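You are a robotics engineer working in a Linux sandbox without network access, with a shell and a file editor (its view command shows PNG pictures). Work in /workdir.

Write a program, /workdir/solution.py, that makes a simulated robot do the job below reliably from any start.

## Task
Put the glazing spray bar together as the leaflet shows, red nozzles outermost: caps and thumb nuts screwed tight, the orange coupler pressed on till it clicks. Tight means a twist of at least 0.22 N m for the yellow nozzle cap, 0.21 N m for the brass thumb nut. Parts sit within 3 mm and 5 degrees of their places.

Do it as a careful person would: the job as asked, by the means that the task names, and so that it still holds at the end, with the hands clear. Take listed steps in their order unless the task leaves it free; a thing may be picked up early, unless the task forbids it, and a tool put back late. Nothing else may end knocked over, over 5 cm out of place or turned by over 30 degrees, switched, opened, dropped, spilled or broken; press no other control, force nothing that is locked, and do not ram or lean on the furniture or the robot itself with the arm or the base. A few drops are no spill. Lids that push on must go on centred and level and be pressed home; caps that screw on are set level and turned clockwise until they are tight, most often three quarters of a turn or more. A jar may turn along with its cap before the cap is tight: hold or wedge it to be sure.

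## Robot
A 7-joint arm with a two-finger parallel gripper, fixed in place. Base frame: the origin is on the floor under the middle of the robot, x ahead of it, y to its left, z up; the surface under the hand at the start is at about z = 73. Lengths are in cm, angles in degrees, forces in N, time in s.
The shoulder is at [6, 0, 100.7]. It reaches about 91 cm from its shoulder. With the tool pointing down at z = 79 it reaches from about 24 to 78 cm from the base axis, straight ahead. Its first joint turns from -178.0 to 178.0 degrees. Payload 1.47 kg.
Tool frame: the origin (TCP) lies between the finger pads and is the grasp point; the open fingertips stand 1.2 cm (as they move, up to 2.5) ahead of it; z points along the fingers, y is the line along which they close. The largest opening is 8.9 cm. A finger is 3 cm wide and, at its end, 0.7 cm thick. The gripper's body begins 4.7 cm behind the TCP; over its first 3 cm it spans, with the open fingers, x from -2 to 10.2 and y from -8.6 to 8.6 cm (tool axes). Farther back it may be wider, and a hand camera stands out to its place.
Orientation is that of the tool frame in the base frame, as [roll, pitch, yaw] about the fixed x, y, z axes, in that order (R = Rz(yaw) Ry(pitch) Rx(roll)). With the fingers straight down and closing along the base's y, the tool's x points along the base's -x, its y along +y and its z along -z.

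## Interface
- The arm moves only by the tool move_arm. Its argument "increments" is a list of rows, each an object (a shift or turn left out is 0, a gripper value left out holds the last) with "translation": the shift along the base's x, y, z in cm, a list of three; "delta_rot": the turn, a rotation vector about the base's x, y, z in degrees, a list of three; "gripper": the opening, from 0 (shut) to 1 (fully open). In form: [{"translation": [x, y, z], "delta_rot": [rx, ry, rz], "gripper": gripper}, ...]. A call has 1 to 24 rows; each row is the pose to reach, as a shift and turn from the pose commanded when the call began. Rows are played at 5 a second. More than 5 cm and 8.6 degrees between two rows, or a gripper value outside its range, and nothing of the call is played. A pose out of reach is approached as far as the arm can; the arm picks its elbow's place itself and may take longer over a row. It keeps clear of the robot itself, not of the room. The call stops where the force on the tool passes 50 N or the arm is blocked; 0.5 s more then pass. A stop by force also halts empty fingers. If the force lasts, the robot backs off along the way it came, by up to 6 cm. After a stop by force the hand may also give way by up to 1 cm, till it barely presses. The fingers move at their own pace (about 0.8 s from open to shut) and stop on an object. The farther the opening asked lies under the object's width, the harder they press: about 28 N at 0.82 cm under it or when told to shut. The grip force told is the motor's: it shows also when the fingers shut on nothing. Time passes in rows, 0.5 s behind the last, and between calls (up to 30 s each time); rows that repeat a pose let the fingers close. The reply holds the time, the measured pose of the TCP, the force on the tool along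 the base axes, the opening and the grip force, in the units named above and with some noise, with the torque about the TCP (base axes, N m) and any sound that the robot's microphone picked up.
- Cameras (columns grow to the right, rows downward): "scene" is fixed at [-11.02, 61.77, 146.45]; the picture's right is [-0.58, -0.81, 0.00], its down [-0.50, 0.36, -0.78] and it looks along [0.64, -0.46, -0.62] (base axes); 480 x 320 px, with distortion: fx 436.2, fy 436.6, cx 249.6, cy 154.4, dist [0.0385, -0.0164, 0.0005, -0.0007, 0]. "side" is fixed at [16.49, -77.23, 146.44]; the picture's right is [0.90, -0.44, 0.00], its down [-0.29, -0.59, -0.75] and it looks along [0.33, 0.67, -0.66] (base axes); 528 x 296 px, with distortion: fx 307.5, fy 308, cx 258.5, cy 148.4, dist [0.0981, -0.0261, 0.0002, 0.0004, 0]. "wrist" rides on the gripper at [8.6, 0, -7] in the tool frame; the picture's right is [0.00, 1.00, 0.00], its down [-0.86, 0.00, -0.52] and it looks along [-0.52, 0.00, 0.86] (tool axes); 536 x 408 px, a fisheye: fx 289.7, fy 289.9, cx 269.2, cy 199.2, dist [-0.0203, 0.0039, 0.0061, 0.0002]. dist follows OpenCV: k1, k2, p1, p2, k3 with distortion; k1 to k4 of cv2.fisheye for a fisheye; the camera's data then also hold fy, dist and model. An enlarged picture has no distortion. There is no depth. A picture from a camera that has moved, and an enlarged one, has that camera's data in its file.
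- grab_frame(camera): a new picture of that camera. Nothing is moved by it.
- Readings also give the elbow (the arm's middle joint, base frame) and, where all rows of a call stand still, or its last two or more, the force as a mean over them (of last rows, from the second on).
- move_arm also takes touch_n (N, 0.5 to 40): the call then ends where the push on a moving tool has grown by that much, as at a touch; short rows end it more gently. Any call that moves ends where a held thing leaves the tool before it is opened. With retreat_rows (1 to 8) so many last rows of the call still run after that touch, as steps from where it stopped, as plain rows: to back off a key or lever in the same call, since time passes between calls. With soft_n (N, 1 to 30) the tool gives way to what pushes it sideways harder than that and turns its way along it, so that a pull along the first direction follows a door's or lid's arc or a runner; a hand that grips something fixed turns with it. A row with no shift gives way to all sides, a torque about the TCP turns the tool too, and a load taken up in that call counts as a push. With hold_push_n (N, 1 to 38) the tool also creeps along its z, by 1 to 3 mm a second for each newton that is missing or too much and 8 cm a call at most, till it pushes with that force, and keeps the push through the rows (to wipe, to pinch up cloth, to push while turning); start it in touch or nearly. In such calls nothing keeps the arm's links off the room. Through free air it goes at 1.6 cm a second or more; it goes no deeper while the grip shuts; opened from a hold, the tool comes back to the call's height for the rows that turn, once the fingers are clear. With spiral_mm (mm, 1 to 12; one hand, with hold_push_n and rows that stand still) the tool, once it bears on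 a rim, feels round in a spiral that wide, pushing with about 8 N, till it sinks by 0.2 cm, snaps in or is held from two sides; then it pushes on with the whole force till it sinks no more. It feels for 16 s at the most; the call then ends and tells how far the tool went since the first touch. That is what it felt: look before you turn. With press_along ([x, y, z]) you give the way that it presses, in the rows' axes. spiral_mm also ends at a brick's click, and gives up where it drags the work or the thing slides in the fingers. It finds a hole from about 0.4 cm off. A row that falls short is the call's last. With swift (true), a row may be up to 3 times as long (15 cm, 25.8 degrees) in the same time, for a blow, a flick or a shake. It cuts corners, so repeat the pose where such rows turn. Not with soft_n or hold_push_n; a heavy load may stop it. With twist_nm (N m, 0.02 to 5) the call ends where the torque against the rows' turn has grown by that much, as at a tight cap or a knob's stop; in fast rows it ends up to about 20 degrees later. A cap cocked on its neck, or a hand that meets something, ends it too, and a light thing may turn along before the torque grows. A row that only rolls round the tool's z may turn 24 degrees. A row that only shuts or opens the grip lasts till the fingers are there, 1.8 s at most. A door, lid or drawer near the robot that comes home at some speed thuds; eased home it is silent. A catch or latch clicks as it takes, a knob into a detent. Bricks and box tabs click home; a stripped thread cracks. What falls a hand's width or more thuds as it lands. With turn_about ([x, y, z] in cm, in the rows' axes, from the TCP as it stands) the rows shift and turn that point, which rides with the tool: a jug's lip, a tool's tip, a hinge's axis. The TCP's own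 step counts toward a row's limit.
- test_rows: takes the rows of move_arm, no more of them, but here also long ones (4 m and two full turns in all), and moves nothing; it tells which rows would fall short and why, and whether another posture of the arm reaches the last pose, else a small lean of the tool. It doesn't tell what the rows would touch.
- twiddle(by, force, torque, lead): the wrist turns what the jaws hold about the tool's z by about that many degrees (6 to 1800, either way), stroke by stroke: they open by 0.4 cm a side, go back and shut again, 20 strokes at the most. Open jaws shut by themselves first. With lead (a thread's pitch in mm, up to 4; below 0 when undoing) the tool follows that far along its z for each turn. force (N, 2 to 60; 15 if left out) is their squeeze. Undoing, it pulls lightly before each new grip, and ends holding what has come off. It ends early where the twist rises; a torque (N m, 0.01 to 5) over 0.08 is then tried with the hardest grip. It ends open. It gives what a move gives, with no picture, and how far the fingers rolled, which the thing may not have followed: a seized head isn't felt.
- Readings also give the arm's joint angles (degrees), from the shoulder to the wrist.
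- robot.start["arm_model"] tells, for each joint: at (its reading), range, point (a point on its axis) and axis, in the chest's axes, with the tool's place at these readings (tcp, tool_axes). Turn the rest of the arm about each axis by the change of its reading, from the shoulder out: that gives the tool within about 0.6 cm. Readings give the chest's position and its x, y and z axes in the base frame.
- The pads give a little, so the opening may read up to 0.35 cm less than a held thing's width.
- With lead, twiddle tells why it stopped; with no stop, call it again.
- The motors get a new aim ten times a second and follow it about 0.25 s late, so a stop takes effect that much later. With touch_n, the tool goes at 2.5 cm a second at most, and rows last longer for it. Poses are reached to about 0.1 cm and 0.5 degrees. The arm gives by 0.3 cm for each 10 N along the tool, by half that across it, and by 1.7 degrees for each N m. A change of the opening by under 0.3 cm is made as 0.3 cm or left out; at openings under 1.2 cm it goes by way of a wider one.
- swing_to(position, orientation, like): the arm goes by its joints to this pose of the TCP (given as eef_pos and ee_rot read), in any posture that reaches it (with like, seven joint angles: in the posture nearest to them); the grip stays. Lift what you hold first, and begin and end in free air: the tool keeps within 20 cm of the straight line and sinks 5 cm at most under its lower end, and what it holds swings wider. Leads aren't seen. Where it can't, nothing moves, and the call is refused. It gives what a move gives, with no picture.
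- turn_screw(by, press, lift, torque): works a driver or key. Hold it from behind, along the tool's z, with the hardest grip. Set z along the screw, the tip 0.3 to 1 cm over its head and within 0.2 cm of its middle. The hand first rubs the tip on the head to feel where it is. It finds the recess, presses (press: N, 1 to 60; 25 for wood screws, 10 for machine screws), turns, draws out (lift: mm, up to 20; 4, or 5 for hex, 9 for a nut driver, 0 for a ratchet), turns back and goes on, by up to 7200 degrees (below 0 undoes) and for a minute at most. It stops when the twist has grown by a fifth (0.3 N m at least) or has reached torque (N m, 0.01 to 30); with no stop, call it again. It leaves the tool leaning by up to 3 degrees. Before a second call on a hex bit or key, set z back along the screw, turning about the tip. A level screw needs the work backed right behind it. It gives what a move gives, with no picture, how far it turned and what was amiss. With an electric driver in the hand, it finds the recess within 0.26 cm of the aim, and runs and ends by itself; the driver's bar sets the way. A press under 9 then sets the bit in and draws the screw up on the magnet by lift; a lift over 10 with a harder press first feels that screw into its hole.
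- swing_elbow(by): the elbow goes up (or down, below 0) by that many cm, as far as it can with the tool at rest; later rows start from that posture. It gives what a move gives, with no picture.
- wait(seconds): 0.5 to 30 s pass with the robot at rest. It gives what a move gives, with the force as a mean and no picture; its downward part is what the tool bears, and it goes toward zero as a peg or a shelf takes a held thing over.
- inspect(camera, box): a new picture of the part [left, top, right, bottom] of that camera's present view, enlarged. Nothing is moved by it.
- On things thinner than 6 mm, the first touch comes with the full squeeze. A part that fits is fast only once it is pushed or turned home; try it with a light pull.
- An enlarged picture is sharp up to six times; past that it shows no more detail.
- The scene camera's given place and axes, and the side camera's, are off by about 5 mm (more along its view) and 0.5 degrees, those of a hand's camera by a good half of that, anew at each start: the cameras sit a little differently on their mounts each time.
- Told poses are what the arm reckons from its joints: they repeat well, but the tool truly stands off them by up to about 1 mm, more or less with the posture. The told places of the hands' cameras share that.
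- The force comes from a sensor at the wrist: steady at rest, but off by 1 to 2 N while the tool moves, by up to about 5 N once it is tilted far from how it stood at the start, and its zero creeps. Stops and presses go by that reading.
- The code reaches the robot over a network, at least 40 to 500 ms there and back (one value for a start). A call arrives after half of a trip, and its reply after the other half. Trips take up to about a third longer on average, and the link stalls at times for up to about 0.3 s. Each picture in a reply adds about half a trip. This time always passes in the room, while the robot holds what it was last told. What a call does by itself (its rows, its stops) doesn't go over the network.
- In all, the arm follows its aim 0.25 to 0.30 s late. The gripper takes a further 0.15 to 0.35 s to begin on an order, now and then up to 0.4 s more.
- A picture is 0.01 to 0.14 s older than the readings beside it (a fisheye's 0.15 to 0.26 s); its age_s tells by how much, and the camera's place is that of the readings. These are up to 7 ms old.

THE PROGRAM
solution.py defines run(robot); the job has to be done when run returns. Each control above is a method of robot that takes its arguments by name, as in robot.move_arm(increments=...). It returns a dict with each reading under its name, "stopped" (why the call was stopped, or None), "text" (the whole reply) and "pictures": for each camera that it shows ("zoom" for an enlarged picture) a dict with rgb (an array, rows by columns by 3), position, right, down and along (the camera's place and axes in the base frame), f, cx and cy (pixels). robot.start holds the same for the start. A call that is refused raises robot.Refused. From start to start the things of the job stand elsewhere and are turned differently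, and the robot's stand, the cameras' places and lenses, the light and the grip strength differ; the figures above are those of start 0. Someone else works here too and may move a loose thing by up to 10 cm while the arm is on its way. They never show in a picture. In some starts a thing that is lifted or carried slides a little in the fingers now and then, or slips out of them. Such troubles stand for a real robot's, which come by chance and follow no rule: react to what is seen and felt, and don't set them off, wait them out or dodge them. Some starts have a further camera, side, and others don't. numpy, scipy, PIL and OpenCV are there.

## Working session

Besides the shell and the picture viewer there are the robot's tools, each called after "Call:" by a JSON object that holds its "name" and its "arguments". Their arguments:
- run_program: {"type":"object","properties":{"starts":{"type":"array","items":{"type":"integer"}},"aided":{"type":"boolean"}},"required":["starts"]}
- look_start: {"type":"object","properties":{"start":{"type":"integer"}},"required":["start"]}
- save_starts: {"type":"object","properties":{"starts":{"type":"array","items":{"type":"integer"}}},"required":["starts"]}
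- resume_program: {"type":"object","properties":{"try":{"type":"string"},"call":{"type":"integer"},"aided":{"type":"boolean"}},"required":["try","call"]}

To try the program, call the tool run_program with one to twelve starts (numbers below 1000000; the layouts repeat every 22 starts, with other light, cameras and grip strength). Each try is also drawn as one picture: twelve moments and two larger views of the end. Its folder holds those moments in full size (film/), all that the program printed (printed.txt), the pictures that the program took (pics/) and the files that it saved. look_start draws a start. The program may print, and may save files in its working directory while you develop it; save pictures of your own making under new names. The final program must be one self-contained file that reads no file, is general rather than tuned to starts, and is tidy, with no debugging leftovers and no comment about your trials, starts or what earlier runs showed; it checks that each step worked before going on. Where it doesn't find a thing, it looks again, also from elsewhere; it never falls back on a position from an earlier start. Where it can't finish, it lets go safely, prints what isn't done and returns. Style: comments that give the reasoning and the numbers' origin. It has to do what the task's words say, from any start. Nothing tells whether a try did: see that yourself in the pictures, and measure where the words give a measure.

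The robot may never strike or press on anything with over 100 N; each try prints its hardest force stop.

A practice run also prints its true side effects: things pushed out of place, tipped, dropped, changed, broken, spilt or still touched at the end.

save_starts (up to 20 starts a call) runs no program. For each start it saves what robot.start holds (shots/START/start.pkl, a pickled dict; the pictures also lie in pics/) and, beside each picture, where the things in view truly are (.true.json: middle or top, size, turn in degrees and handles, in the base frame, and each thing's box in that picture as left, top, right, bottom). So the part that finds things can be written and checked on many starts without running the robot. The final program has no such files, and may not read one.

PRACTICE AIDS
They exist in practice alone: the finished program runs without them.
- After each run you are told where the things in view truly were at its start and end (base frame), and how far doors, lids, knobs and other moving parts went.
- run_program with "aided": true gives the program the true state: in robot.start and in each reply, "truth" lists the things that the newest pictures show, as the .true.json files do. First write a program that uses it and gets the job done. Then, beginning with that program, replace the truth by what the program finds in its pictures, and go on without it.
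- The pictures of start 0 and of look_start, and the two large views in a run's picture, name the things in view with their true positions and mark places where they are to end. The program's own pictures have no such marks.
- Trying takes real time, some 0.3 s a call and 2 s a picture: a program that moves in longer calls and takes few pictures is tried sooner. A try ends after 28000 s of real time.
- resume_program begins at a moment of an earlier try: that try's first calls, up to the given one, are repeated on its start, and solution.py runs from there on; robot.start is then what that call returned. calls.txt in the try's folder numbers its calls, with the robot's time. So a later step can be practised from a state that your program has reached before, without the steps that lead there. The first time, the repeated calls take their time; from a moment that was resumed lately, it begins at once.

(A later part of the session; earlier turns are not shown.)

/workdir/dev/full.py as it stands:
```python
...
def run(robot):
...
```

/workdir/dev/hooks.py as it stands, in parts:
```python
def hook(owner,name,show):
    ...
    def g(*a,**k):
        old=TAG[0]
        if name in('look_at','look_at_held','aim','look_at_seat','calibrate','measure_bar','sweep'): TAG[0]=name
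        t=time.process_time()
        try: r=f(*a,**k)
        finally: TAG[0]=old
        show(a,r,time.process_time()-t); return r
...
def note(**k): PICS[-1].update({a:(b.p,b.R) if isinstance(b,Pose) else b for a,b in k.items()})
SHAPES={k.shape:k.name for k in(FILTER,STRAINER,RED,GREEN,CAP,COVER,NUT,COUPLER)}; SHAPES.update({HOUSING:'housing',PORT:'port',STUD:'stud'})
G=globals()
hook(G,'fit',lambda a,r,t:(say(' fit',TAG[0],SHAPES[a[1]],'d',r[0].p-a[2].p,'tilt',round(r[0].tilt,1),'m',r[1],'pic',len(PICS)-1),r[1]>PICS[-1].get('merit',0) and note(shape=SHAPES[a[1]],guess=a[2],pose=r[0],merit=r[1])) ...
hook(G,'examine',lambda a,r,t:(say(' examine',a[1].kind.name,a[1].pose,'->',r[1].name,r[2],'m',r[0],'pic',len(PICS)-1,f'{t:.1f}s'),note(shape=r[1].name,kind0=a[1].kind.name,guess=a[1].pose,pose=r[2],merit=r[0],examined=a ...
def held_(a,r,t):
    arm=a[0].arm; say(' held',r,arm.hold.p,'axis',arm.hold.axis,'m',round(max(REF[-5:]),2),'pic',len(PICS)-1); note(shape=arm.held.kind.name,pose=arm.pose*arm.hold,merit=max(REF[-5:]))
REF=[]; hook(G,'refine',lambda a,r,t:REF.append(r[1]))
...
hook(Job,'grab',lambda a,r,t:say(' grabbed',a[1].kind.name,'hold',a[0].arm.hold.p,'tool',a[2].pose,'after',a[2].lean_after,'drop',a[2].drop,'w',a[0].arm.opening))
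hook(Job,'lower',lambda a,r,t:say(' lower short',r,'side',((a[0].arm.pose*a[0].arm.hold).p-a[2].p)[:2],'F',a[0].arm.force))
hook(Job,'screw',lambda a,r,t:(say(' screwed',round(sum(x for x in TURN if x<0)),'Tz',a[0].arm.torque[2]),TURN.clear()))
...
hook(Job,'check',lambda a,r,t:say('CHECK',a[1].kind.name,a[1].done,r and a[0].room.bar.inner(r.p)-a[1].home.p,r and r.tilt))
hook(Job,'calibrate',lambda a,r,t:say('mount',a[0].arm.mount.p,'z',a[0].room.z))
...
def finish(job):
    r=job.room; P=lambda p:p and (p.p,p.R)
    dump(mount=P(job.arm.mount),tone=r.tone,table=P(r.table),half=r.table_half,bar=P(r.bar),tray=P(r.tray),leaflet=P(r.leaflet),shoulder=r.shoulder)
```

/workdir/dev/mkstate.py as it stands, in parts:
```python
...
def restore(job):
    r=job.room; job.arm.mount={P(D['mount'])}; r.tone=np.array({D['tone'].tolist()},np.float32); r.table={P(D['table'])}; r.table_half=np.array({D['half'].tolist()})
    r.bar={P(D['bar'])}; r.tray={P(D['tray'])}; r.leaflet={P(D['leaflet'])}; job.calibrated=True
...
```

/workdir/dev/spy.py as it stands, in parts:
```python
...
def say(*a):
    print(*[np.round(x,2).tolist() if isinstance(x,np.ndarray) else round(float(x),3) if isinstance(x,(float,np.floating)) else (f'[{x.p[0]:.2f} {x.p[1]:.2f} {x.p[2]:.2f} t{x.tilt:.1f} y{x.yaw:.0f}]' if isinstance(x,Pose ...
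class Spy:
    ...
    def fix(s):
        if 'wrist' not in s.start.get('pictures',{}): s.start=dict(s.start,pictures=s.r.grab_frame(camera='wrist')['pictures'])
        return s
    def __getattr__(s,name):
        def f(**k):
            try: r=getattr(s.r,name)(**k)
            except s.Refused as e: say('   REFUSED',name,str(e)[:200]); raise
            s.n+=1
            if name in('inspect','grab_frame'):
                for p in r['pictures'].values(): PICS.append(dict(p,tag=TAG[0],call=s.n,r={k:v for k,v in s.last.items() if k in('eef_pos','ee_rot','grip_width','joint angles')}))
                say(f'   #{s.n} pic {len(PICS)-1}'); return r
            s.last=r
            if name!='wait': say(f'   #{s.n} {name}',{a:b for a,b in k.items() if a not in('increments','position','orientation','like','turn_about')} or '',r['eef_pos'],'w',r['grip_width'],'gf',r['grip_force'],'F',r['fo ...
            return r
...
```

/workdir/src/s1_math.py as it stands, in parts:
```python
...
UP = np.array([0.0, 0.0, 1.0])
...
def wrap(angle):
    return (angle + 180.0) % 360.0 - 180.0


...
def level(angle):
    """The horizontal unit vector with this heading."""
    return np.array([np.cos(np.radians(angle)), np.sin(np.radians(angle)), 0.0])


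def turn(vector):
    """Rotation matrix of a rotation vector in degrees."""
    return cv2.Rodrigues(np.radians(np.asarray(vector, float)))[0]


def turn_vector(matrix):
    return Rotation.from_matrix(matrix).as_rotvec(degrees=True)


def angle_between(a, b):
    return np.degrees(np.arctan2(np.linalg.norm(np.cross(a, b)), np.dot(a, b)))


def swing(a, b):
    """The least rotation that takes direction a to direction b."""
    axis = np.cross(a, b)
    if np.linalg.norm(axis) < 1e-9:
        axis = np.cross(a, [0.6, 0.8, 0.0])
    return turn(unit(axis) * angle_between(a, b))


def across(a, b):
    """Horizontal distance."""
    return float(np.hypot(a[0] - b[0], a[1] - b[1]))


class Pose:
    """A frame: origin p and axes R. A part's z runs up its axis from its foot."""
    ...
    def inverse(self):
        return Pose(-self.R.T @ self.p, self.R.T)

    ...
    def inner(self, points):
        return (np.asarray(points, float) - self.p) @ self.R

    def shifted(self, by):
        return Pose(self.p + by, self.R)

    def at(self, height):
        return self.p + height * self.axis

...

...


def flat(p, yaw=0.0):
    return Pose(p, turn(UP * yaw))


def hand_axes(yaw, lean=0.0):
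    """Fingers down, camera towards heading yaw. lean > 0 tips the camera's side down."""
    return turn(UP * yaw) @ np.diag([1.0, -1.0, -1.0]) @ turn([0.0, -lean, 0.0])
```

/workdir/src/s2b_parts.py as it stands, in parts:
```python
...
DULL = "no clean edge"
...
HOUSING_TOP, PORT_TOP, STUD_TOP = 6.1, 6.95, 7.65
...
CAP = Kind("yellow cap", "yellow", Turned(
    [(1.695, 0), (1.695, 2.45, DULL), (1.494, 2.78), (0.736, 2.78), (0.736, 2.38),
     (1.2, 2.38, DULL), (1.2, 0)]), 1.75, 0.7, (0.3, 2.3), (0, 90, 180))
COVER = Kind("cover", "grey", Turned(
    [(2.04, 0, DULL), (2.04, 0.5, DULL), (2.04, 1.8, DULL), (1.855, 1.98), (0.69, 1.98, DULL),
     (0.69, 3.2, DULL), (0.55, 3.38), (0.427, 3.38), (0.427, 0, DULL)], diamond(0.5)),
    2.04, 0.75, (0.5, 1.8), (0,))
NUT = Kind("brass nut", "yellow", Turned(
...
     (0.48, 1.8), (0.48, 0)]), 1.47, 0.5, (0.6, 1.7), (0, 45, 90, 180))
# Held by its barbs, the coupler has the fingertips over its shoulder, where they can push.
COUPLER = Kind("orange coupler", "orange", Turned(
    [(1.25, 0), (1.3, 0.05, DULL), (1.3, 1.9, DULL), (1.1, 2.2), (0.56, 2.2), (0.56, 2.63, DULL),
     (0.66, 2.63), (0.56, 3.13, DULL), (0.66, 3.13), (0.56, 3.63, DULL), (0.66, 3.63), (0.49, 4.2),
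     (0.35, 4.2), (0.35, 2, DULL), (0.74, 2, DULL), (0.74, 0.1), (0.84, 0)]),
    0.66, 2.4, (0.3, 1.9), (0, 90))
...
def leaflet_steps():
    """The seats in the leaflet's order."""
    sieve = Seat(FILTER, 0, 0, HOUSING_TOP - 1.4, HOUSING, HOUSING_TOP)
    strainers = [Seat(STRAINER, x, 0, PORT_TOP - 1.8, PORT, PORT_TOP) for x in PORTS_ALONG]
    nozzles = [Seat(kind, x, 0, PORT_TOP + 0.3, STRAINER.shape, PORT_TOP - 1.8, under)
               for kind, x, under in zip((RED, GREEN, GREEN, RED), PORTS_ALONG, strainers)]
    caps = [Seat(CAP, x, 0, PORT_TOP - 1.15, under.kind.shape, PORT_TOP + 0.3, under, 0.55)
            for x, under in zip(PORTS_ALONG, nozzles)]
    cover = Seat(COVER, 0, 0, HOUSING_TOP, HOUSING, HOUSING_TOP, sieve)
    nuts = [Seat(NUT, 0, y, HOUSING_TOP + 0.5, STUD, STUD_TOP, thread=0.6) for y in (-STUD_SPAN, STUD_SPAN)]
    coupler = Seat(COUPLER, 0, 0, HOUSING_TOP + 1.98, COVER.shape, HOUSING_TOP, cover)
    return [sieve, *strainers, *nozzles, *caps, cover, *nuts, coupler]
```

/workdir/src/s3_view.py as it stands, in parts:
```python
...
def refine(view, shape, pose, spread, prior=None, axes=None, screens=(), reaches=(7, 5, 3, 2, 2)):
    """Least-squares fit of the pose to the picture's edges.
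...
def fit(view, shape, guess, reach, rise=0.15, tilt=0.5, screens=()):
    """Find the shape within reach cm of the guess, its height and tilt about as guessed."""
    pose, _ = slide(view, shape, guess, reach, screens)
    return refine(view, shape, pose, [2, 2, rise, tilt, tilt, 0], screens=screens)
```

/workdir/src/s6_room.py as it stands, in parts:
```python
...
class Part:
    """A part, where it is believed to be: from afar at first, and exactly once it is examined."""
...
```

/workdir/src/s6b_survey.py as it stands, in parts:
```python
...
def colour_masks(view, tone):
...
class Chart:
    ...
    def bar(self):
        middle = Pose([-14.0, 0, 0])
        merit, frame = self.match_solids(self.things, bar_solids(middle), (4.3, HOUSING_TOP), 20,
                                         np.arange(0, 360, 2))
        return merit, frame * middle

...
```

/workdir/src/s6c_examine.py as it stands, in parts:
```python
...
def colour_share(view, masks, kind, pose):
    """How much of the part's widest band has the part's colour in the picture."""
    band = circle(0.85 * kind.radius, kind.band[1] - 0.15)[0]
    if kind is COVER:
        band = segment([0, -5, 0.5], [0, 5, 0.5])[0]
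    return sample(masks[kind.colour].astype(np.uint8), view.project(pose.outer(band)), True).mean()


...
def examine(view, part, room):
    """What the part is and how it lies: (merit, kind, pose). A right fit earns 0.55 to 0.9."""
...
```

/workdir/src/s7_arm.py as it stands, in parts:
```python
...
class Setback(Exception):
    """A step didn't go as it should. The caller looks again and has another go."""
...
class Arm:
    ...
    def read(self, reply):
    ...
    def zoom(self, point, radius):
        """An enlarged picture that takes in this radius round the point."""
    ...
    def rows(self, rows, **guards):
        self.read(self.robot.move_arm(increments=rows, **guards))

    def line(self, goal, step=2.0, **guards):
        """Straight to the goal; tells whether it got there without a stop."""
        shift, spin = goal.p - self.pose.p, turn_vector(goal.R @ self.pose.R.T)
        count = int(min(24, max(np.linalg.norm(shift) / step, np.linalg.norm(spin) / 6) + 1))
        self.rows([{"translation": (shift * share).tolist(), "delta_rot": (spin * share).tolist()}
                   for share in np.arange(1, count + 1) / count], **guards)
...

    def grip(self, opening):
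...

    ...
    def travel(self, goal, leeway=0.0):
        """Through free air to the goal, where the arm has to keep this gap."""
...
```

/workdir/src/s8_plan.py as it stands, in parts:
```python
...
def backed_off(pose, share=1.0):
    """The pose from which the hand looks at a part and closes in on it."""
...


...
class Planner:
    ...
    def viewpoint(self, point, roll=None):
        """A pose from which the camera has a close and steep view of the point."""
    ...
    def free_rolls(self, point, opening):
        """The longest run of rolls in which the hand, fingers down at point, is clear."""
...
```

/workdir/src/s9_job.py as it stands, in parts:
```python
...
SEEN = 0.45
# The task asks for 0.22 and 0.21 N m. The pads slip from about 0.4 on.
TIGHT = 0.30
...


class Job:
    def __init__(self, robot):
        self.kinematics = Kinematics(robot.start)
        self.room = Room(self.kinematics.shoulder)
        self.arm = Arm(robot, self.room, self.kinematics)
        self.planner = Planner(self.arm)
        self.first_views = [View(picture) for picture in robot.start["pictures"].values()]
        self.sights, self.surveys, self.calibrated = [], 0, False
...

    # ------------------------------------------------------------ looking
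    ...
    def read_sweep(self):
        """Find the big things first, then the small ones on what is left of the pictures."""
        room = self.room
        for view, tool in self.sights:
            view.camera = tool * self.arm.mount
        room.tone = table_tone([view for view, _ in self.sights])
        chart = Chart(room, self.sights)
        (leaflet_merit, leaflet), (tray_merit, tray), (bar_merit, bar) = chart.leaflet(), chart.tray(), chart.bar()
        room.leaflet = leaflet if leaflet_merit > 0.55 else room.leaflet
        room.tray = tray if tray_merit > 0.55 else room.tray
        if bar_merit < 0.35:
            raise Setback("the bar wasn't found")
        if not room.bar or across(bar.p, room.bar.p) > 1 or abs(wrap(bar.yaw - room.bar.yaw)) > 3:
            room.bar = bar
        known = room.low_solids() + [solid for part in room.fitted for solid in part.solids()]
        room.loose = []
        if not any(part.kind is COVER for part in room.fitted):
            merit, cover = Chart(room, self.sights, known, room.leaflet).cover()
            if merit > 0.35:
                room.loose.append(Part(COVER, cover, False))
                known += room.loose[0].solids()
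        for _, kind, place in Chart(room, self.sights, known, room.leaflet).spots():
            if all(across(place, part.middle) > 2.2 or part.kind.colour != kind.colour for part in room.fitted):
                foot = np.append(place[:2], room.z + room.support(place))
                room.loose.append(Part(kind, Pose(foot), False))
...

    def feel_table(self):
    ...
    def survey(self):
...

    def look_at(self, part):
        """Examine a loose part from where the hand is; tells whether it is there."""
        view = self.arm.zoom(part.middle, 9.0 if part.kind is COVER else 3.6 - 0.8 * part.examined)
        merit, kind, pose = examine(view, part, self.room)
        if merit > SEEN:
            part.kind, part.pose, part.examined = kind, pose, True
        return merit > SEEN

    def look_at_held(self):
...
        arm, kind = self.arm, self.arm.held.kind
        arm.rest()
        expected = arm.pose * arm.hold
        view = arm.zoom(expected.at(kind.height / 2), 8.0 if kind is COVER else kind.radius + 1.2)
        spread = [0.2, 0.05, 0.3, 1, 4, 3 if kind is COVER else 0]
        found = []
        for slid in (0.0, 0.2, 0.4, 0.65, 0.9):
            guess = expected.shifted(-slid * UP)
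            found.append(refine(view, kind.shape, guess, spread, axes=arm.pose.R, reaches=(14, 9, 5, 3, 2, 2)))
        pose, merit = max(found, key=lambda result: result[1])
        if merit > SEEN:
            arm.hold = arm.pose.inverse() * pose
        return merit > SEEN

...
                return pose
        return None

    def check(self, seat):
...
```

```bash
cd /workdir
python3 - <<'EOF'
s=open('src/s9_job.py').read()
head,rest=s.split("    def look_at(self, part):")
head=head.replace('''        self.sights, self.surveys, self.calibrated = [], 0, False
''','''        self.sights, self.surveys, self.calibrated = [], 0, False
        self.misses, self.grasp = [], None
''').replace('''                room.loose.append(Part(kind, Pose(foot), False))
''','''                room.loose.append(Part(kind, Pose(foot), False))
        # Patches that came to nothing before are tried last.
        room.loose.sort(key=lambda part: sum(across(part.middle, place) < 2 for place in self.misses))
''')
new='''    def look_at(self, part):
        """Examine a loose part from where the hand is; tells whether it is there."""
        view = self.arm.zoom(part.middle, 9.0 if part.kind is COVER else 3.6 - 0.8 * part.examined)
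        merit, kind, pose = examine(view, part, self.room)
        if merit > SEEN:
            part.kind, part.pose, part.examined = kind, pose, True
        return merit > SEEN

    def look_at_held(self):
        """Measure how the part sits in the fingers, where it may have slid; tells if that worked."""
        arm, kind = self.arm, self.arm.held.kind
        arm.rest()
        expected = arm.pose * arm.hold
        view = arm.zoom(expected.at(kind.height / 2), 8.0 if kind is COVER else kind.radius + 1.2)
        spread = [0.2, 0.05, 0.3, 1, 4, 3 if kind is COVER else 0]
        found = []
        for slid in (0.0, 0.2, 0.4, 0.65, 0.9):
            guess = expected.shifted(-slid * UP)
            found.append(refine(view, kind.shape, guess, spread, axes=arm.pose.R, reaches=(14, 9, 5, 3, 2, 2)))
        pose, merit = max(found, key=lambda result: result[1])
        if merit > SEEN:
            arm.hold = arm.pose.inverse() * pose
        return merit > SEEN

    def look_at_seat(self, seat):
        """The pose of the part on this seat, seen from up to three sides; None if it isn't there."""
        arm, kind, home = self.arm, seat.kind, self.room.bar * seat.home
        top = home.at(kind.height)
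        for roll in (None, 60, -60):
            if roll or np.linalg.norm(top - arm.pose.p) > 9:
                arm.travel(self.planner.viewpoint(top, roll))
            view = arm.zoom(home.at(kind.height * 0.7), 8.0 if kind is COVER else kind.radius + 1.3)
            screens = self.screens(home, kind.shape)
            pose, merit = max((fit(view, kind.shape, home.shifted(high * UP), 0.4, 0.25, 3, screens)
                               for high in (0.0, 0.6, 1.3)), key=lambda result: result[1])
            if merit > SEEN and colour_share(view, colour_masks(view, self.room.tone), kind, pose) > 0.15:
                return pose
        return None

    def check(self, seat):
        """Look whether the part sits where it should. The task allows 3 mm and 5 degrees."""
        pose = self.look_at_seat(seat)
        seat.done = bool(pose) and np.linalg.norm(pose.p - (self.room.bar * seat.home).p) < 0.3 and pose.tilt < 5
        return pose

    # ------------------------------------------------------------ taking and leaving parts

    def close_in(self, part, kind):
        """Examine the part from ever better places, till the hand hovers over its grasp.
        Returns None if it is of another kind, or if there is no grasp."""
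        arm, seen = self.arm, False
        for _ in range(5):
            grasp = self.planner.grasp(part)
            if seen and not grasp:
                return None
            hover = backed_off(grasp.pose) if grasp else self.planner.viewpoint(part.middle)
            if seen and np.linalg.norm(hover.p - arm.pose.p) < 1.5 and turn_between(hover, arm.pose) < 16:
                return grasp
            arm.travel(hover)
            if grasp:
                arm.grip(grasp.opening)
            seen = self.look_at(part)
            if not seen:
                self.misses.append(part.middle)
                raise Setback(f"the {kind.name} isn't where it was")
            if part.kind is not kind:
                return None
        return None

    def grab(self, part, grasp):
        arm = self.arm
        if abs(arm.opening - grasp.opening) > 0.25:
            arm.grip(grasp.opening)
        if arm.line(backed_off(grasp.pose, 0.7), touch_n=4):
            arm.line(grasp.pose, 0.4, touch_n=3)
        if np.linalg.norm(arm.pose.p - grasp.pose.p) > 0.3:
            raise Setback(f"the fingers met something on their way to the {part.kind.name}")
        arm.grip(0)
        if abs(arm.opening - grasp.width) > 0.45:
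            raise Setback(f"the fingers missed the {part.kind.name}")
        self.room.loose.remove(part)
        self.grasp = grasp
        arm.held, arm.held_width, arm.hold = part, arm.opening, arm.pose.inverse() * part.pose
        # The fingers have centred it between them.
        arm.hold.p[1] -= arm.hold.at(part.kind.height / 2)[1]
        arm.line(arm.pose.shifted(5 * UP), 1.0)

    def let_go(self):
        arm = self.arm
        part, arm.held = arm.held, None
        if part:
            part.pose = arm.pose * arm.hold
        arm.grip(arm.opening + 1.1)
        arm.line(backed_off(arm.pose), 1.0, touch_n=8)
        return part

    def put_down(self):
        """Set the held part on a free place of the table, in the way that its grasp was meant for."""
        arm = self.arm
        self.look_at_held()
        pose = self.planner.put_down(self.grasp.lean_after or 0, self.grasp.drop)
        arm.travel(pose.shifted(4.5 * UP))
        if arm.line(pose.shifted(1.5 * UP), touch_n=3):
            arm.line(pose.shifted(-0.1 * UP), 0.2, touch_n=2)
        self.room.loose.insert(0, self.let_go())

    def pick_up(self, kind):
        """End with a part of this kind held upright along the tool's axis."""
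        passed = []
        for _ in range(12):
            # From afar, brass nuts and yellow caps look alike.
            part = next((part for part in self.room.loose if part not in passed and (
                part.kind is kind or not part.examined and part.kind.colour == kind.colour == "yellow")), None)
            if not part:
                break
            grasp = self.close_in(part, kind)
            if not grasp:
                passed.append(part)
                continue
            self.grab(part, grasp)
            if grasp.lean_after is None:
                return
            self.put_down()
        raise Setback(f"no {kind.name} was found that could be picked up")

    # ------------------------------------------------------------ fitting parts

    def hover(self, seat):
        """Carry the part to over its seat; returns the rolls that the hand is free to take there."""
        arm, kind, home = self.arm, seat.kind, self.room.bar * seat.home
        rolls = self.planner.free_rolls(home.at(arm.hold.p[2]), arm.held_width + 1.1)
        bearing = self.kinematics.bearing(home.p)
        if kind is COVER:
            yaws = arm.pose.yaw + home.yaw - (arm.pose * arm.hold).yaw + np.array([0, 180])
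            yaw = min(yaws, key=lambda y: abs(wrap(y - bearing) - np.mean(rolls)))
        elif seat.thread:
            yaw = bearing + rolls[-1]
        else:
            yaw = bearing + np.clip(self.kinematics.roll(arm.pose), rolls[0], rolls[-1])
        axes = hand_axes(yaw)
        # A little back from the seat, the held part doesn't hide it from the camera.
        foot = np.append(home.p[:2], self.room.z + seat.mouth + 3.0) - kind.radius * level(yaw)
        arm.travel(Pose(foot - axes @ arm.hold.p, axes))
        return rolls

    def aim(self, seat):
        """The part's home as seen from here. Seat and held part are measured with the same
        camera from nearly the same pose, so that the arm's and the camera's errors cancel."""
        expected = self.room.bar * seat.mark_at
        view = self.arm.zoom(expected.at(seat.mark.height / 2), seat.mark.radius + 1.1)
        mark, merit = fit(view, seat.mark, expected, 0.45, rise=0.1, screens=self.screens(expected, seat.mark))
        if merit < SEEN:
            raise Setback(f"the {seat.kind.name}'s seat isn't as expected")
        shift = mark.p - expected.p
        if seat.kind is CAP:
            # The nozzle has a millimetre of play, so it tells the port's place only in part.
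            shift[:2] /= 2
        return (self.room.bar * seat.home).shifted(shift)

    def tool_for(self, home):
        """The tool's pose that has the held part at home, upright, and the cover's holes on the studs."""
        arm = self.arm
        if not self.look_at_held() or angle_between(arm.hold.axis, -UP) > 10:
            raise Setback(f"the {arm.held.kind.name} doesn't sit in the fingers as it should")
        held = arm.pose * arm.hold
        spin = swing(held.axis, UP)
        if arm.held.kind is COVER:
            spin = turn(UP * wrap(2 * (home.yaw - held.yaw)) / 2) @ spin
        axes = spin @ arm.pose.R
        return Pose(home.p - axes @ arm.hold.p, axes)

    def lower(self, seat, home):
        """Bring the part down onto its seat by feel; returns how far short of home it stopped."""
        arm, over = self.arm, UP * (seat.mouth - seat.home.p[2] + 0.5)
        arm.line(self.tool_for(home).shifted(over), 1.0, touch_n=4)
        goal = self.tool_for(home)
        for _ in range(2):
            if across((arm.pose * arm.hold).p, home.p) < 0.05 and turn_between(arm.pose, goal) < 0.8:
                break
            arm.line(goal.shifted(over))
            arm.rest()
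        # A part that slides into its seat tugs at the hand, which stops it like a touch.
        short = np.inf
        for _ in range(4):
            arm.line(goal.shifted(UP * (seat.thread - 0.25)), 0.2, touch_n=3)
            arm.rest()
            before, short = short, arm.pose.p[2] - goal.p[2]
            if short < seat.thread + 0.12 or short > before - 0.05:
                break
        return short

    def stroke(self, angle, axis, **guards):
        """Roll the hand about the upright through axis; clockwise from above is below zero."""
        arm, count = self.arm, int(np.ceil(abs(angle) / ROW_TURN))
        before = arm.pose.yaw
        arm.rows([{"delta_rot": [0.0, 0.0, angle * (i + 1) / count]} for i in range(count)],
                 turn_about=[*(axis - arm.pose.p)[:2].tolist(), 0.0], **guards)
        return angle + wrap(arm.pose.yaw - before - angle)

    def tighten(self, axis, zero):
        """Degree by degree, till the twist read at rest is enough. Where the pads ride over a rib
        of the knurl it sags for up to 30 degrees; only if it stays away is the part still running."""
        arm, slack = self.arm, 0
        for _ in range(45):
            twist = arm.torque[2] - zero
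            slack = slack + 1 if twist < 0.08 else 0
            if twist >= TIGHT or slack > 12:
                break
            self.stroke(-1.0, axis)
        return arm.torque[2] - zero >= TIGHT

    def screw(self, seat, rolls):
        """Turn the held part clockwise, stroke by stroke, till the wrist feels that it is tight."""
        arm, turned = self.arm, 0.0
        axis, zero, width = (arm.pose * arm.hold).p, arm.torque[2], arm.held_width
        # From here on the part belongs to the bar and mustn't be lifted. A light push starts the thread.
        arm.held, push = None, {"hold_push_n": 4}
        while turned < MOST_TURNING:
            angle = max(rolls[0] + 20 - self.kinematics.roll(arm.pose), -24 * ROW_TURN)
            turned -= self.stroke(min(angle, -10), axis, twist_nm=0.14, **push)
            if (arm.stopped or arm.torque[2] - zero > 0.12) and self.tighten(axis, zero):
                return
            arm.grip(width + 1.0)
            self.stroke(np.clip(rolls[-1] - self.kinematics.roll(arm.pose), 1, 24 * ROW_TURN), axis)
            zero, push = arm.torque[2], {}
            arm.grip(0)
        raise Setback(f"the {seat.kind.name} didn't come tight")

    def press(self):
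        """Push ever harder, up to the 38 N that the arm allows, till the coupler clicks."""
        arm = self.arm
        for push in (15, 25, 38):
            arm.rows([{}] * 15, hold_push_n=push)
            if "click" in arm.text:
                break
        else:
            raise Setback("the coupler didn't click")

    def fit_part(self, seat):
        kind = seat.kind
        self.pick_up(kind)
        rolls = self.hover(seat)
        if self.lower(seat, self.aim(seat)) > seat.thread + 0.35 and kind is not COUPLER:
            raise Setback(f"the {kind.name} didn't go in")
        if seat.thread:
            self.screw(seat, rolls)
        elif kind is COUPLER:
            self.press()
        self.let_go()
        self.check(seat)
        if not seat.done:
            raise Setback(f"the {kind.name} doesn't sit right")

    # ------------------------------------------------------------ the whole

    def clear_hand(self):
        """Whatever a setback left behind: end with the hand empty and over everything low."""
        arm = self.arm
        if arm.held:
            arm.line(arm.pose.shifted(4 * UP), 0.5, touch_n=6)
            self.put_down()
        elif self.room.table and arm.pose.p[2] < self.room.z + 16:
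            self.let_go()

    def work(self):
        """Fit part after part. After any setback, look the whole table over again."""
        setbacks, lost = 0, True
        for _ in range(80):
            seat = next((seat for seat in self.room.seats if not seat.done), None)
            if not seat or setbacks > PATIENCE:
                break
            self.planner.doubt = 0.25 * setbacks
            try:
                if lost:
                    self.clear_hand()
                    self.survey()
                    lost = False
                self.fit_part(seat)
                setbacks = 0
            except (Setback, self.arm.robot.Refused) as why:
                print(f"Setback: {why}.")
                setbacks, lost = setbacks + 1, True

    def withdraw(self):
        arm = self.arm
        with suppress(Setback, arm.robot.Refused):
            self.clear_hand()
        arm.line(arm.pose.shifted(6 * UP), touch_n=6)


def run(robot):
    job = Job(robot)
    job.work()
    job.withdraw()
    undone = [seat.kind.name for seat in job.room.seats if not seat.done]
    print("Not done: " + ", ".join(undone) + "." if undone else "The spray bar is put together.")
'''
head=head.replace('''TIGHT = 0.30
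''','''TIGHT = 0.30
# A cap takes three turns and a nut six; nine are allowed. A row may turn by 8.6 degrees.
MOST_TURNING, ROW_TURN = 9 * 360, 8.4
# So many setbacks in a row on one part, and the job is given up.
PATIENCE = 8
''')
open('src/s9_job.py','w').write(head+new)
s=open('src/s1_math.py').read()
s=s.replace('''def flat(p, yaw=0.0):''','''def turn_between(a, b):
    return np.linalg.norm(turn_vector(a.R @ b.R.T))


def flat(p, yaw=0.0):''')
open('src/s1_math.py','w').write(s)
s=open('src/s2b_parts.py').read()
s=s.replace("STUD, STUD_TOP, thread=0.5)","STUD, STUD_TOP, thread=0.6)")
s=s.replace("[(0.915, 0, DULL), (0.915, 0.57, DULL), (1.49, 0.57), (1.49, 1.7, DULL), (1.413, 1.8),\n     (0.488, 1.8), (0.488, 0)]), 1.49,","[(0.9, 0, DULL), (0.9, 0.6, DULL), (1.465, 0.6), (1.465, 1.72, DULL), (1.4, 1.8),\n     (0.48, 1.8), (0.48, 0)]), 1.47,")
open('src/s2b_parts.py','w').write(s)
s=open('dev/hooks.py').read()
s=s.replace("def held_(a,r,t):\n    arm=a[0].arm; say(' held',","def held_(a,r,t):\n    arm=a[0].arm; say(' held',r,")
s=s.replace("'side',((a[0].arm.pose*a[0].arm.hold).p-(a[2]*a[0].arm.hold).p)[:2]","'side',((a[0].arm.pose*a[0].arm.hold).p-a[2].p)[:2]")
s=s.replace("say(' screwed',r,'Tz',a[0].arm.torque[2]))","(say(' screwed',round(sum(x for x in TURN if x<0)),'Tz',a[0].arm.torque[2]),TURN.clear()))\nTURN=[]; hook(Job,'stroke',lambda a,r,t:TURN.append(r))")
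s=s.replace("say('CHECK',a[1].kind.name,r))","say('CHECK',a[1].kind.name,a[1].done,r and a[0].room.bar.inner(r.p)-a[1].home.p,r and r.tilt))")
s=s.replace("'look_at_held','aim','check'","'look_at_held','aim','look_at_seat'")
s=s.replace("note(shape=SHAPES[a[1]],guess=a[2],pose=r[0],merit=r[1])))","r[1]>PICS[-1].get('merit',0) and note(shape=SHAPES[a[1]],guess=a[2],pose=r[0],merit=r[1])))")
open('dev/hooks.py','w').write(s)
open('dev/full.py','w').write('''_run=run; JOBS=[]; hook(Job,'__init__',lambda a,r,t:JOBS.append(a[0]))
def run(robot):
    try: _run(Spy(robot))
    finally: finish(JOBS[0])
''')
s=open('dev/spy.py').read()
s=s.replace("'orientation','like')","'orientation','like','turn_about')")
open('dev/spy.py','w').write(s)
EOF
cat > lg.sh <<'EOF'
grep -v "^   #\|fit calibrate\|fit look_at_seat" runs/$1*/log.txt | cut -c1-${2:-170}
EOF
python3 build.py dev/spy.py dev/hooks.py dev/full.py
```

```text
1804 lines
```

Call:
{"name": "run_program", "arguments": {"starts": [0]}}

```text
start 0: the program ran to its end; ended at 2072 s after 1135 calls; force stops 4, the hardest at 62 N; side effects: none; picture: runs/015_start0/film.png
truly, at the start (base frame, cm): steel spray bar middle [57.9, -0.5, 76.8], turned -91.0 degrees; blue strainer middle [70.3, 36.4, 74.3], turned 7.0 degrees; red nozzle middle [71.6, 17.5, 74.0], turned -19.0 degrees; blue strainer middle [57.4, 19.9, 74.3], turned -125.0 degrees; green nozzle middle [38.3, 16.5, 74.2], turned 154.0 degrees; blue strainer middle [55.3, 52.4, 74.3], turned 43.0 degrees; green nozzle middle [46.9, -1.6, 74.2], turned 128.0 degrees; blue strainer middle [69.4, 9.6, 74.3], turned -125.0 degrees; red nozzle middle [64.9, 48.3, 74.0], turned -91.0 degrees; white filter middle [45.3, -10.6, 74.7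], turned 99.0 degrees; filter cover middle [47.8, -24.8, 74.7], turned -84.0 degrees; yellow nozzle cap middle [45.8, 38.4, 74.4], turned -18.0 degrees; yellow nozzle cap middle [46.2, 7.3, 74.4], turned 161.0 degrees; yellow nozzle cap middle [47.1, 27.2, 74.4], turned 74.0 degrees; yellow nozzle cap middle [82.4, 18.1, 74.4], turned 37.0 degrees; brass thumb nut middle [58.8, -48.5, 73.9], turned -142.0 degrees
truly, at the end (base frame, cm): steel spray bar middle [63.9, -15.3, 76.8], turned -138.0 degrees; blue strainer middle [69.4, -10.3, 79.5], turned -61.0 degrees; red nozzle middle [74.1, -6.1, 81.3], turned -71.0 degrees; blue strainer middle [59.6, -19.2, 79.5], turned 160.0 degrees; green nozzle middle [64.5, -14.6, 81.5], turned 79.0 degrees; blue strainer middle [74.1, -6.1, 79.5], turned -34.0 degrees; green nozzle middle [69.4, -10.3, 81.5], turned 89.0 degrees; blue strainer middle [64.4, -14.7, 79.5], turned -180.0 degrees; red nozzle middle [59.7, -19.1, 81.3], turned 178.0 degrees; white filter middle [53.4, -24.8, 79.1], turned 37.0 degrees; filter cover middle [53.4, -24.8, 80.9], turned 42.0 degrees; yellow nozzle cap middle [64.5, -14.7, 80.2], turned -34.0 degrees; yellow nozzle cap middle [74.1, -6.0, 80.2], turned -162.0 degrees; yellow nozzle cap middle [69.3, -10.4, 80.2], turned -2.0 degrees; yellow nozzle cap middle [59.7, -19.1, 80.2], turned -29.0 degrees; brass thumb nut middle [49.3, -20.3, 80.5], turned -45.0 degrees
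Setback: the red nozzle doesn't sit right.
Setback: the red nozzle doesn't sit right.
Setback: the red nozzle's seat isn't as expected.
Setback: the red nozzle doesn't sit right.
Setback: the orange coupler isn't where it was.
Setback: the bar isn't as expected.
Setback: the coupler didn't click.
Setback: the arm was stopped on its way.
Setback: the arm was stopped on its way.
Setback: the arm was stopped on its way.
Setback: the arm was stopped on its way.
Setback: the arm was stopped on its way.
Setback: the orange coupler slipped out of the fingers.
Not done: orange coupler.
```

```bash
cd /workdir; sh lg.sh 015 150 | grep -v "^ held True\|^ grabbed\|put_down" | head -170
```

```text
SURVEY bar [57.80 -14.80 73.00 t0.0 y90] tray [60.95 32.80 73.00 t0.0 y90] leaflet [77.75 -9.20 73.00 t0.0 y4] 18 gre(48,-25) yel(82,18) blu(70,9) blu
mount [8.55, 0.09, -6.8] z 72.99
SURVEY bar [57.68 -14.76 72.99 t0.0 y90] tray [60.95 32.80 72.99 t0.0 y90] leaflet [77.75 -9.20 72.99 t0.0 y4] 18 gre(48,-25) yel(82,18) blu(57,20) bl
 fit measure_bar housing d [-0.01, 0.0, 0.03] tilt 0.1 m 0.848 pic 18
 fit measure_bar port d [0.42, -0.05, -0.01] tilt 0.1 m 0.838 pic 19
bar [57.67 -14.75 72.99 t0.0 y89]
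 examine white filter [45.20 -10.60 72.99 t0.0 y0] -> white filter [45.24 -10.63 72.96 t0.3 y-0] m 0.784 pic 20 0.1s
 fit  housing d [0.01, -0.01, 0.06] tilt 0.1 m 0.741 pic 21
 lower short -0.206 side [0.04, -0.04] F [1.1, -1.0, 2.0]
 fit  white filter d [0.0, 0.02, -0.11] tilt 0.2 m 0.662 pic 24
 fit  white filter d [-0.19, 0.3, -0.26] tilt 0.7 m 0.322 pic 24
 fit  white filter d [-0.04, 0.07, 0.02] tilt 0.8 m 0.235 pic 24
CHECK white filter True [0.02, -0.0, -0.11] 0.151
 examine blue strainer [57.45 19.85 72.99 t0.0 y0] -> blue strainer [57.37 19.95 73.13 t0.4 y0] m 0.839 pic 25 0.0s
 fit  port d [0.0, -0.05, -0.05] tilt 0.3 m 0.783 pic 26
 lower short 0.133 side [0.04, 0.08] F [0.3, -0.2, -0.1]
 fit  blue strainer d [0.04, -0.01, 0.2] tilt 0.4 m 0.782 pic 29
 fit  blue strainer d [0.06, 0.03, -0.36] tilt 0.3 m 0.769 pic 29
 fit  blue strainer d [0.1, 0.32, 0.08] tilt 0.7 m 0.227 pic 29
CHECK blue strainer True [-0.01, -0.04, 0.2] 0.39
 examine blue strainer [69.35 9.35 72.99 t0.0 y0] -> blue strainer [69.33 9.61 73.11 t0.5 y-0] m 0.867 pic 30 0.0s
 fit  port d [-0.02, -0.03, -0.05] tilt 0.3 m 0.792 pic 31
 lower short 0.131 side [0.02, 0.04] F [0.4, 0.0, -0.2]
 fit  blue strainer d [-0.01, -0.0, 0.18] tilt 0.5 m 0.787 pic 34
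 fit  blue strainer d [-0.01, 0.02, -0.41] tilt 0.4 m 0.775 pic 34
 fit  blue strainer d [0.05, 0.19, -0.04] tilt 0.2 m 0.206 pic 34
CHECK blue strainer True [-0.0, 0.01, 0.18] 0.523
 examine blue strainer [70.05 36.30 72.99 t0.0 y0] -> blue strainer [70.26 36.37 73.14 t0.7 y-0] m 0.852 pic 35 0.0s
 examine blue strainer [43.07 49.59 72.99 t1.3 y25] -> blue strainer [43.05 49.64 73.11 t0.4 y25] m 0.868 pic 37 0.1s
 fit  port d [-0.01, -0.04, -0.05] tilt 0.3 m 0.814 pic 38
 lower short 0.125 side [0.02, 0.04] F [0.4, -0.1, -0.2]
 fit  blue strainer d [0.02, -0.0, 0.16] tilt 0.5 m 0.787 pic 41
 fit  blue strainer d [0.14, 0.22, -0.17] tilt 1.6 m 0.623 pic 41
 fit  blue strainer d [0.56, 0.19, 0.05] tilt 0.7 m 0.183 pic 41
CHECK blue strainer True [-0.0, -0.02, 0.16] 0.513
 examine blue strainer [55.35 52.75 72.99 t0.0 y0] -> blue strainer [55.27 52.44 73.13 t0.8 y-0] m 0.86 pic 42 0.0s
 examine blue strainer [43.05 49.57 73.04 t0.5 y14] -> blue strainer [43.06 49.58 73.16 t0.5 y14] m 0.857 pic 44 0.0s
 fit  port d [0.0, -0.04, -0.04] tilt 0.3 m 0.796 pic 45
 lower short 0.12 side [0.02, 0.04] F [0.3, 0.2, -0.3]
 fit  blue strainer d [0.06, -0.02, 0.15] tilt 0.5 m 0.795 pic 48
 fit  blue strainer d [0.05, 0.01, -0.42] tilt 0.2 m 0.774 pic 48
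 fit  blue strainer d [0.08, 0.33, 0.09] tilt 0.5 m 0.231 pic 48
CHECK blue strainer True [-0.02, -0.06, 0.15] 0.523
 examine red nozzle [65.15 48.20 72.99 t0.0 y0] -> red nozzle [64.98 48.31 73.18 t0.5 y-0] m 0.852 pic 49 0.0s
 examine red nozzle [42.97 49.55 72.98 t0.5 y15] -> red nozzle [43.04 49.59 73.18 t0.6 y15] m 0.844 pic 51 0.0s
 fit  blue strainer d [0.1, -0.12, 0.16] tilt 0.3 m 0.729 pic 52
 lower short -0.143 side [0.04, -0.04] F [0.3, -0.1, 2.3]
 fit  red nozzle d [0.19, -0.13, 0.22] tilt 0.5 m 0.802 pic 55
 fit  red nozzle d [0.19, -0.13, -0.37] tilt 0.5 m 0.8 pic 55
 fit  red nozzle d [0.16, -0.13, -0.08] tilt 2.0 m 0.226 pic 55
CHECK red nozzle False [-0.12, -0.19, 0.22] 0.481
SETBACK the red nozzle doesn't sit right
SURVEY bar [57.67 -14.75 72.99 t0.0 y89] tray [60.95 32.80 72.99 t0.0 y90] leaflet [77.75 -9.20 72.99 t0.0 y4] 16 gre(48,-25) yel(82,18) ora(50,-49) o
 fit measure_bar housing d [0.0, 0.01, 0.02] tilt 0.2 m 0.916 pic 64
 fit measure_bar blue strainer d [0.06, -0.13, 0.18] tilt 0.3 m 0.783 pic 65
bar [57.67 -14.74 72.99 t0.0 y89]
 examine red nozzle [57.80 -6.40 79.89 t0.0 y0] -> red nozzle [57.92 -6.47 80.42 t0.3 y0] m 0.734 pic 66 0.0s
 fit  blue strainer d [0.02, -0.19, 0.16] tilt 0.2 m 0.748 pic 67
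 lower short -0.121 side [0.01, -0.01] F [0.4, 0.3, 0.0]
 fit  red nozzle d [0.04, -0.26, 0.21] tilt 0.3 m 0.743 pic 70
 fit  red nozzle d [0.04, -0.26, -0.38] tilt 0.3 m 0.745 pic 70
 fit  red nozzle d [0.16, -0.35, -0.0] tilt 0.9 m 0.204 pic 70
CHECK red nozzle False [-0.26, -0.04, 0.22] 0.294
SETBACK the red nozzle doesn't sit right
SURVEY bar [57.67 -14.74 72.99 t0.0 y89] tray [60.95 32.80 72.99 t0.0 y90] leaflet [77.75 -9.55 72.99 t0.0 y4] 13 gre(48,-25) yel(82,18) ora(50,-48) y
 fit measure_bar housing d [0.02, -0.03, 0.03] tilt 0.2 m 0.883 pic 79
 fit measure_bar blue strainer d [-0.1, -0.1, 0.17] tilt 0.2 m 0.746 pic 80
bar [57.69 -14.77 72.99 t0.0 y89]
 examine red nozzle [71.80 17.40 72.99 t0.0 y0] -> red nozzle [71.49 17.50 73.17 t0.4 y0] m 0.853 pic 81 0.0s
 examine red nozzle [71.49 17.50 73.17 t0.4 y0] -> red nozzle [71.56 17.52 73.13 t0.5 y0] m 0.879 pic 82 0.0s
 examine red nozzle [71.56 17.52 73.13 t0.5 y0] -> red nozzle [71.63 17.49 73.16 t0.7 y0] m 0.857 pic 83 0.0s
 fit  blue strainer d [0.04, -0.09, -0.0] tilt 0.2 m 0.321 pic 84
SETBACK the red nozzle's seat isn't as expected
SURVEY bar [57.69 -14.77 72.99 t0.0 y89] tray [60.95 32.80 72.99 t0.0 y90] leaflet [77.75 -9.20 72.99 t0.0 y4] 14 gre(48,-25) yel(82,18) ora(50,-48) y
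 fit measure_bar housing d [-0.01, 0.02, 0.01] tilt 0.2 m 0.916 pic 94
 fit measure_bar blue strainer d [0.08, -0.11, 0.2] tilt 0.3 m 0.772 pic 95
bar [57.68 -14.75 72.99 t0.0 y89]
 examine red nozzle [57.80 -6.40 79.89 t0.0 y0] -> red nozzle [57.84 -6.47 80.41 t0.2 y0] m 0.781 pic 96 0.0s
 fit  blue strainer d [-0.04, -0.17, 0.15] tilt 0.2 m 0.742 pic 97
 lower short -0.112 side [0.04, -0.05] F [-0.2, 0.4, 2.5]
 fit  red nozzle d [0.03, -0.27, 0.22] tilt 0.3 m 0.749 pic 100
 fit  red nozzle d [0.03, -0.27, -0.38] tilt 0.3 m 0.751 pic 100
 fit  red nozzle d [0.11, -0.37, 0.03] tilt 0.5 m 0.202 pic 100
CHECK red nozzle False [-0.27, -0.04, 0.22] 0.32
SETBACK the red nozzle doesn't sit right
SURVEY bar [57.68 -14.75 72.99 t0.0 y89] tray [60.95 32.80 72.99 t0.0 y90] leaflet [77.75 -9.20 72.99 t0.0 y4] 18 gre(48,-25) yel(82,18) ora(50,-49) o
 fit measure_bar housing d [0.0, -0.03, 0.07] tilt 0.1 m 0.883 pic 109
 fit measure_bar blue strainer d [-0.07, -0.03, 0.18] tilt 0.2 m 0.785 pic 110
bar [57.68 -14.78 72.99 t0.0 y89]
 examine red nozzle [57.80 -6.40 79.89 t0.0 y0] -> red nozzle [57.75 -6.32 80.44 t0.4 y0] m 0.798 pic 111 0.0s
 examine red nozzle [57.75 -6.32 80.44 t0.4 y0] -> red nozzle [57.87 -6.29 80.51 t0.7 y-0] m 0.847 pic 112 0.0s
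 examine red nozzle [57.87 -6.29 80.51 t0.7 y-0] -> red nozzle [57.81 -6.31 80.46 t0.4 y0] m 0.835 pic 113 0.0s
 fit  blue strainer d [0.01, 0.01, 0.16] tilt 0.3 m 0.789 pic 114
 lower short -0.12 side [0.02, 0.05] F [0.6, 0.1, 0.3]
 fit  red nozzle d [0.03, 0.09, 0.26] tilt 0.4 m 0.795 pic 117
 fit  red nozzle d [0.03, 0.1, -0.34] tilt 0.4 m 0.794 pic 117
 fit  red nozzle d [-0.02, 0.55, 0.01] tilt 3.6 m 0.269 pic 117
CHECK red nozzle True [0.09, -0.03, 0.26] 0.382
 examine green nozzle [38.20 16.35 72.99 t0.0 y0] -> green nozzle [38.24 16.52 73.12 t1.5 y0] m 0.87 pic 118 0.0s
 fit  blue strainer d [-0.04, 0.01, 0.15] tilt 0.3 m 0.797 pic 119
 lower short -0.25 side [-0.01, -0.01] F [0.7, 0.3, 0.4]
 fit  green nozzle d [-0.06, 0.13, 0.17] tilt 1.4 m 0.819 pic 122
 fit  green nozzle d [-0.05, 0.37, -0.25] tilt 1.4 m 0.494 pic 122
 fit  green nozzle d [-0.35, 0.29, -0.09] tilt 0.5 m 0.243 pic 122
CHECK green nozzle True [0.13, 0.06, 0.17] 1.392
 examine green nozzle [46.60 -1.85 72.99 t0.0 y0] -> green nozzle [46.87 -1.57 73.13 t1.5 y0] m 0.842 pic 123 0.0s
 fit  blue strainer d [-0.01, 0.02, 0.16] tilt 0.3 m 0.79 pic 124
 lower short -0.249 side [0.02, 0.05] F [0.4, 0.1, 0.1]
 fit  green nozzle d [-0.05, 0.22, 0.17] tilt 1.5 m 0.791 pic 127
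 fit  green nozzle d [-0.05, 0.27, -0.37] tilt 0.1 m 0.626 pic 127
 fit  green nozzle d [-0.06, 0.34, -0.09] tilt 0.6 m 0.219 pic 127
CHECK green nozzle True [0.22, 0.05, 0.17] 1.457
 examine red nozzle [42.75 -15.15 72.99 t0.0 y0] -> red nozzle [42.97 -14.95 73.19 t0.6 y-0] m 0.882 pic 128 0.0s
 fit  blue strainer d [0.0, 0.02, 0.17] tilt 0.3 m 0.78 pic 129
 lower short -0.155 side [0.03, -0.01] F [1.2, 0.1, 2.6]
 fit  red nozzle d [0.01, 0.06, 0.24] tilt 0.5 m 0.809 pic 132
 fit  red nozzle d [0.01, 0.07, -0.35] tilt 0.6 m 0.806 pic 132
 fit  red nozzle d [-0.17, 0.45, 0.0] tilt 1.1 m 0.269 pic 132
CHECK red nozzle True [0.06, -0.01, 0.24] 0.511
 examine yellow cap [82.30 17.75 72.99 t0.0 y0] -> yellow cap [82.48 17.93 72.90 t0.6 y0] m 0.83 pic 133 0.1s
 examine yellow cap [43.00 17.15 72.95 t0.2 y10] -> yellow cap [42.92 17.16 72.98 t0.9 y10] m 0.7 pic 135 0.4s
 fit  red nozzle d [-0.03, 0.06, 0.21] tilt 0.2 m 0.798 pic 136
 lower short 0.317 side [0.05, -0.03] F [0.1, 0.3, 0.0]
 screwed -1083 Tz 0.44
 fit  yellow cap d [-0.03, -0.02, -0.07] tilt 1.0 m 0.672 pic 139
 fit  yellow cap d [0.29, 0.35, -0.15] tilt 2.3 m 0.512 pic 139
 fit  yellow cap d [0.19, 0.16, -0.18] tilt 0.8 m 0.266 pic 139
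CHECK yellow cap True [-0.02, 0.03, -0.07] 0.995
 examine yellow cap [46.25 38.05 72.99 t0.0 y0] -> yellow cap [45.78 38.30 72.95 t1.0 y0] m 0.788 pic 140 0.1s
 fit  green nozzle d [-0.1, 0.1, 0.17] tilt 0.9 m 0.736 pic 141
 lower short 0.348 side [0.06, -0.03] F [2.9, -1.1, -0.3]
 screwed -1093 Tz 0.31
 fit  yellow cap d [-0.03, -0.01, -0.08] tilt 0.9 m 0.73 pic 144
 fit  yellow cap d [0.31, 0.36, -0.15] tilt 2.4 m 0.471 pic 144
 fit  yellow cap d [0.28, 0.33, -0.04] tilt 0.5 m 0.335 pic 144
CHECK yellow cap True [-0.01, 0.03, -0.08] 0.868
 examine yellow cap [71.45 -5.35 72.99 t0.0 y0] -> brass nut [71.25 -5.47 72.94 t0.4 y0] m 0.811 pic 145 0.1s
 examine yellow cap [58.50 -48.75 72.99 t0.0 y0] -> brass nut [58.68 -48.48 72.89 t0.2 y-0] m 0.788 pic 146 0.1s
 examine yellow cap [47.30 27.20 72.99 t0.0 y0] -> yellow cap [47.11 27.12 72.98 t0.9 y0] m 0.791 pic 147 0.1s
 fit  green nozzle d [-0.03, 0.17, 0.15] tilt 0.9 m 0.72 pic 148
 lower short 0.387 side [0.0, -0.07] F [0.2, 0.2, 0.1]
 screwed -1088 Tz 0.33
 fit  yellow cap d [-0.0, 0.03, -0.02] tilt 0.2 m 0.749 pic 151
 fit  yellow cap d [0.21, 0.42, -0.15] tilt 2.2 m 0.47 pic 151
 fit  yellow cap d [0.06, 0.22, -0.1] tilt 0.2 m 0.318 pic 151
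CHECK yellow cap True [0.03, 0.0, -0.02] 0.156
 examine yellow cap [46.25 7.25 72.99 t0.0 y0] -> yellow cap [46.15 7.17 72.96 t1.1 y-0] m 0.796 pic 152 0.1s
 fit  red nozzle d [-0.03, -0.0, 0.21] tilt 0.2 m 0.788 pic 153
 lower short 0.278 side [-0.01, -0.01] F [0.7, 0.5, 0.2]
 screwed -1091 Tz 0.39
 fit  yellow cap d [-0.1, -0.02, -0.07] tilt 0.9 m 0.692 pic 156
 fit  yellow cap d [0.12, 0.37, -0.22] tilt 2.3 m 0.531 pic 156
 fit  yellow cap d [0.16, 0.27, -0.1] tilt 0.7 m 0.254 pic 156
CHECK yellow cap True [-0.02, 0.1, -0.07] 0.879
 examine cover [47.65 -24.95 72.99 t0.0 y96] -> cover [47.76 -24.78 72.99 t0.3 y96] m 0.837 pic 157 0.1s
 fit  housing d [-0.0, 0.06, 0.06] tilt 0.2 m 0.772 pic 158
 lower short 0.038 side [0.07, -0.04] F [0.5, 0.5, -2.0]
 fit  cover d [-0.0, 0.06, 0.09] tilt 0.3 m 0.752 pic 161
 fit  cover d [-0.13, -0.38, 0.07] tilt 0.6 m 0.572 pic 161
 fit  cover d [0.37, -0.5, -0.18] tilt 2.9 m 0.392 pic 161
CHECK cover True [0.06, 0.0, 0.09] 0.289
 examine brass nut [71.25 -5.47 72.94 t0.4 y0] -> brass nut [71.25 -5.43 72.88 t0.3 y0] m 0.714 pic 162 0.5s
 fit  stud d [0.02, 0.06, 0.03] tilt 0.4 m 0.856 pic 163
 lower short 0.659 side [-0.01, 0.02] F [0.4, 0.9, 0.2]
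 screwed -2173 Tz 0.31
 fit  brass nut d [0.01, 0.03, -0.06] tilt 0.2 m 0.698 pic 166
 fit  brass nut d [0.22, -0.2, -0.27] tilt 2.6 m 0.508 pic 166
 fit  brass nut d [-0.03, 0.02, -0.07] tilt 0.5 m 0.223 pic 166
CHECK brass nut True [0.03, -0.01, -0.06] 0.229
 examine brass nut [58.68 -48.48 72.89 t0.2 y-0] -> brass nut [58.70 -48.47 72.92 t0.2 y-0] m 0.682 pic 167 0.5s
```

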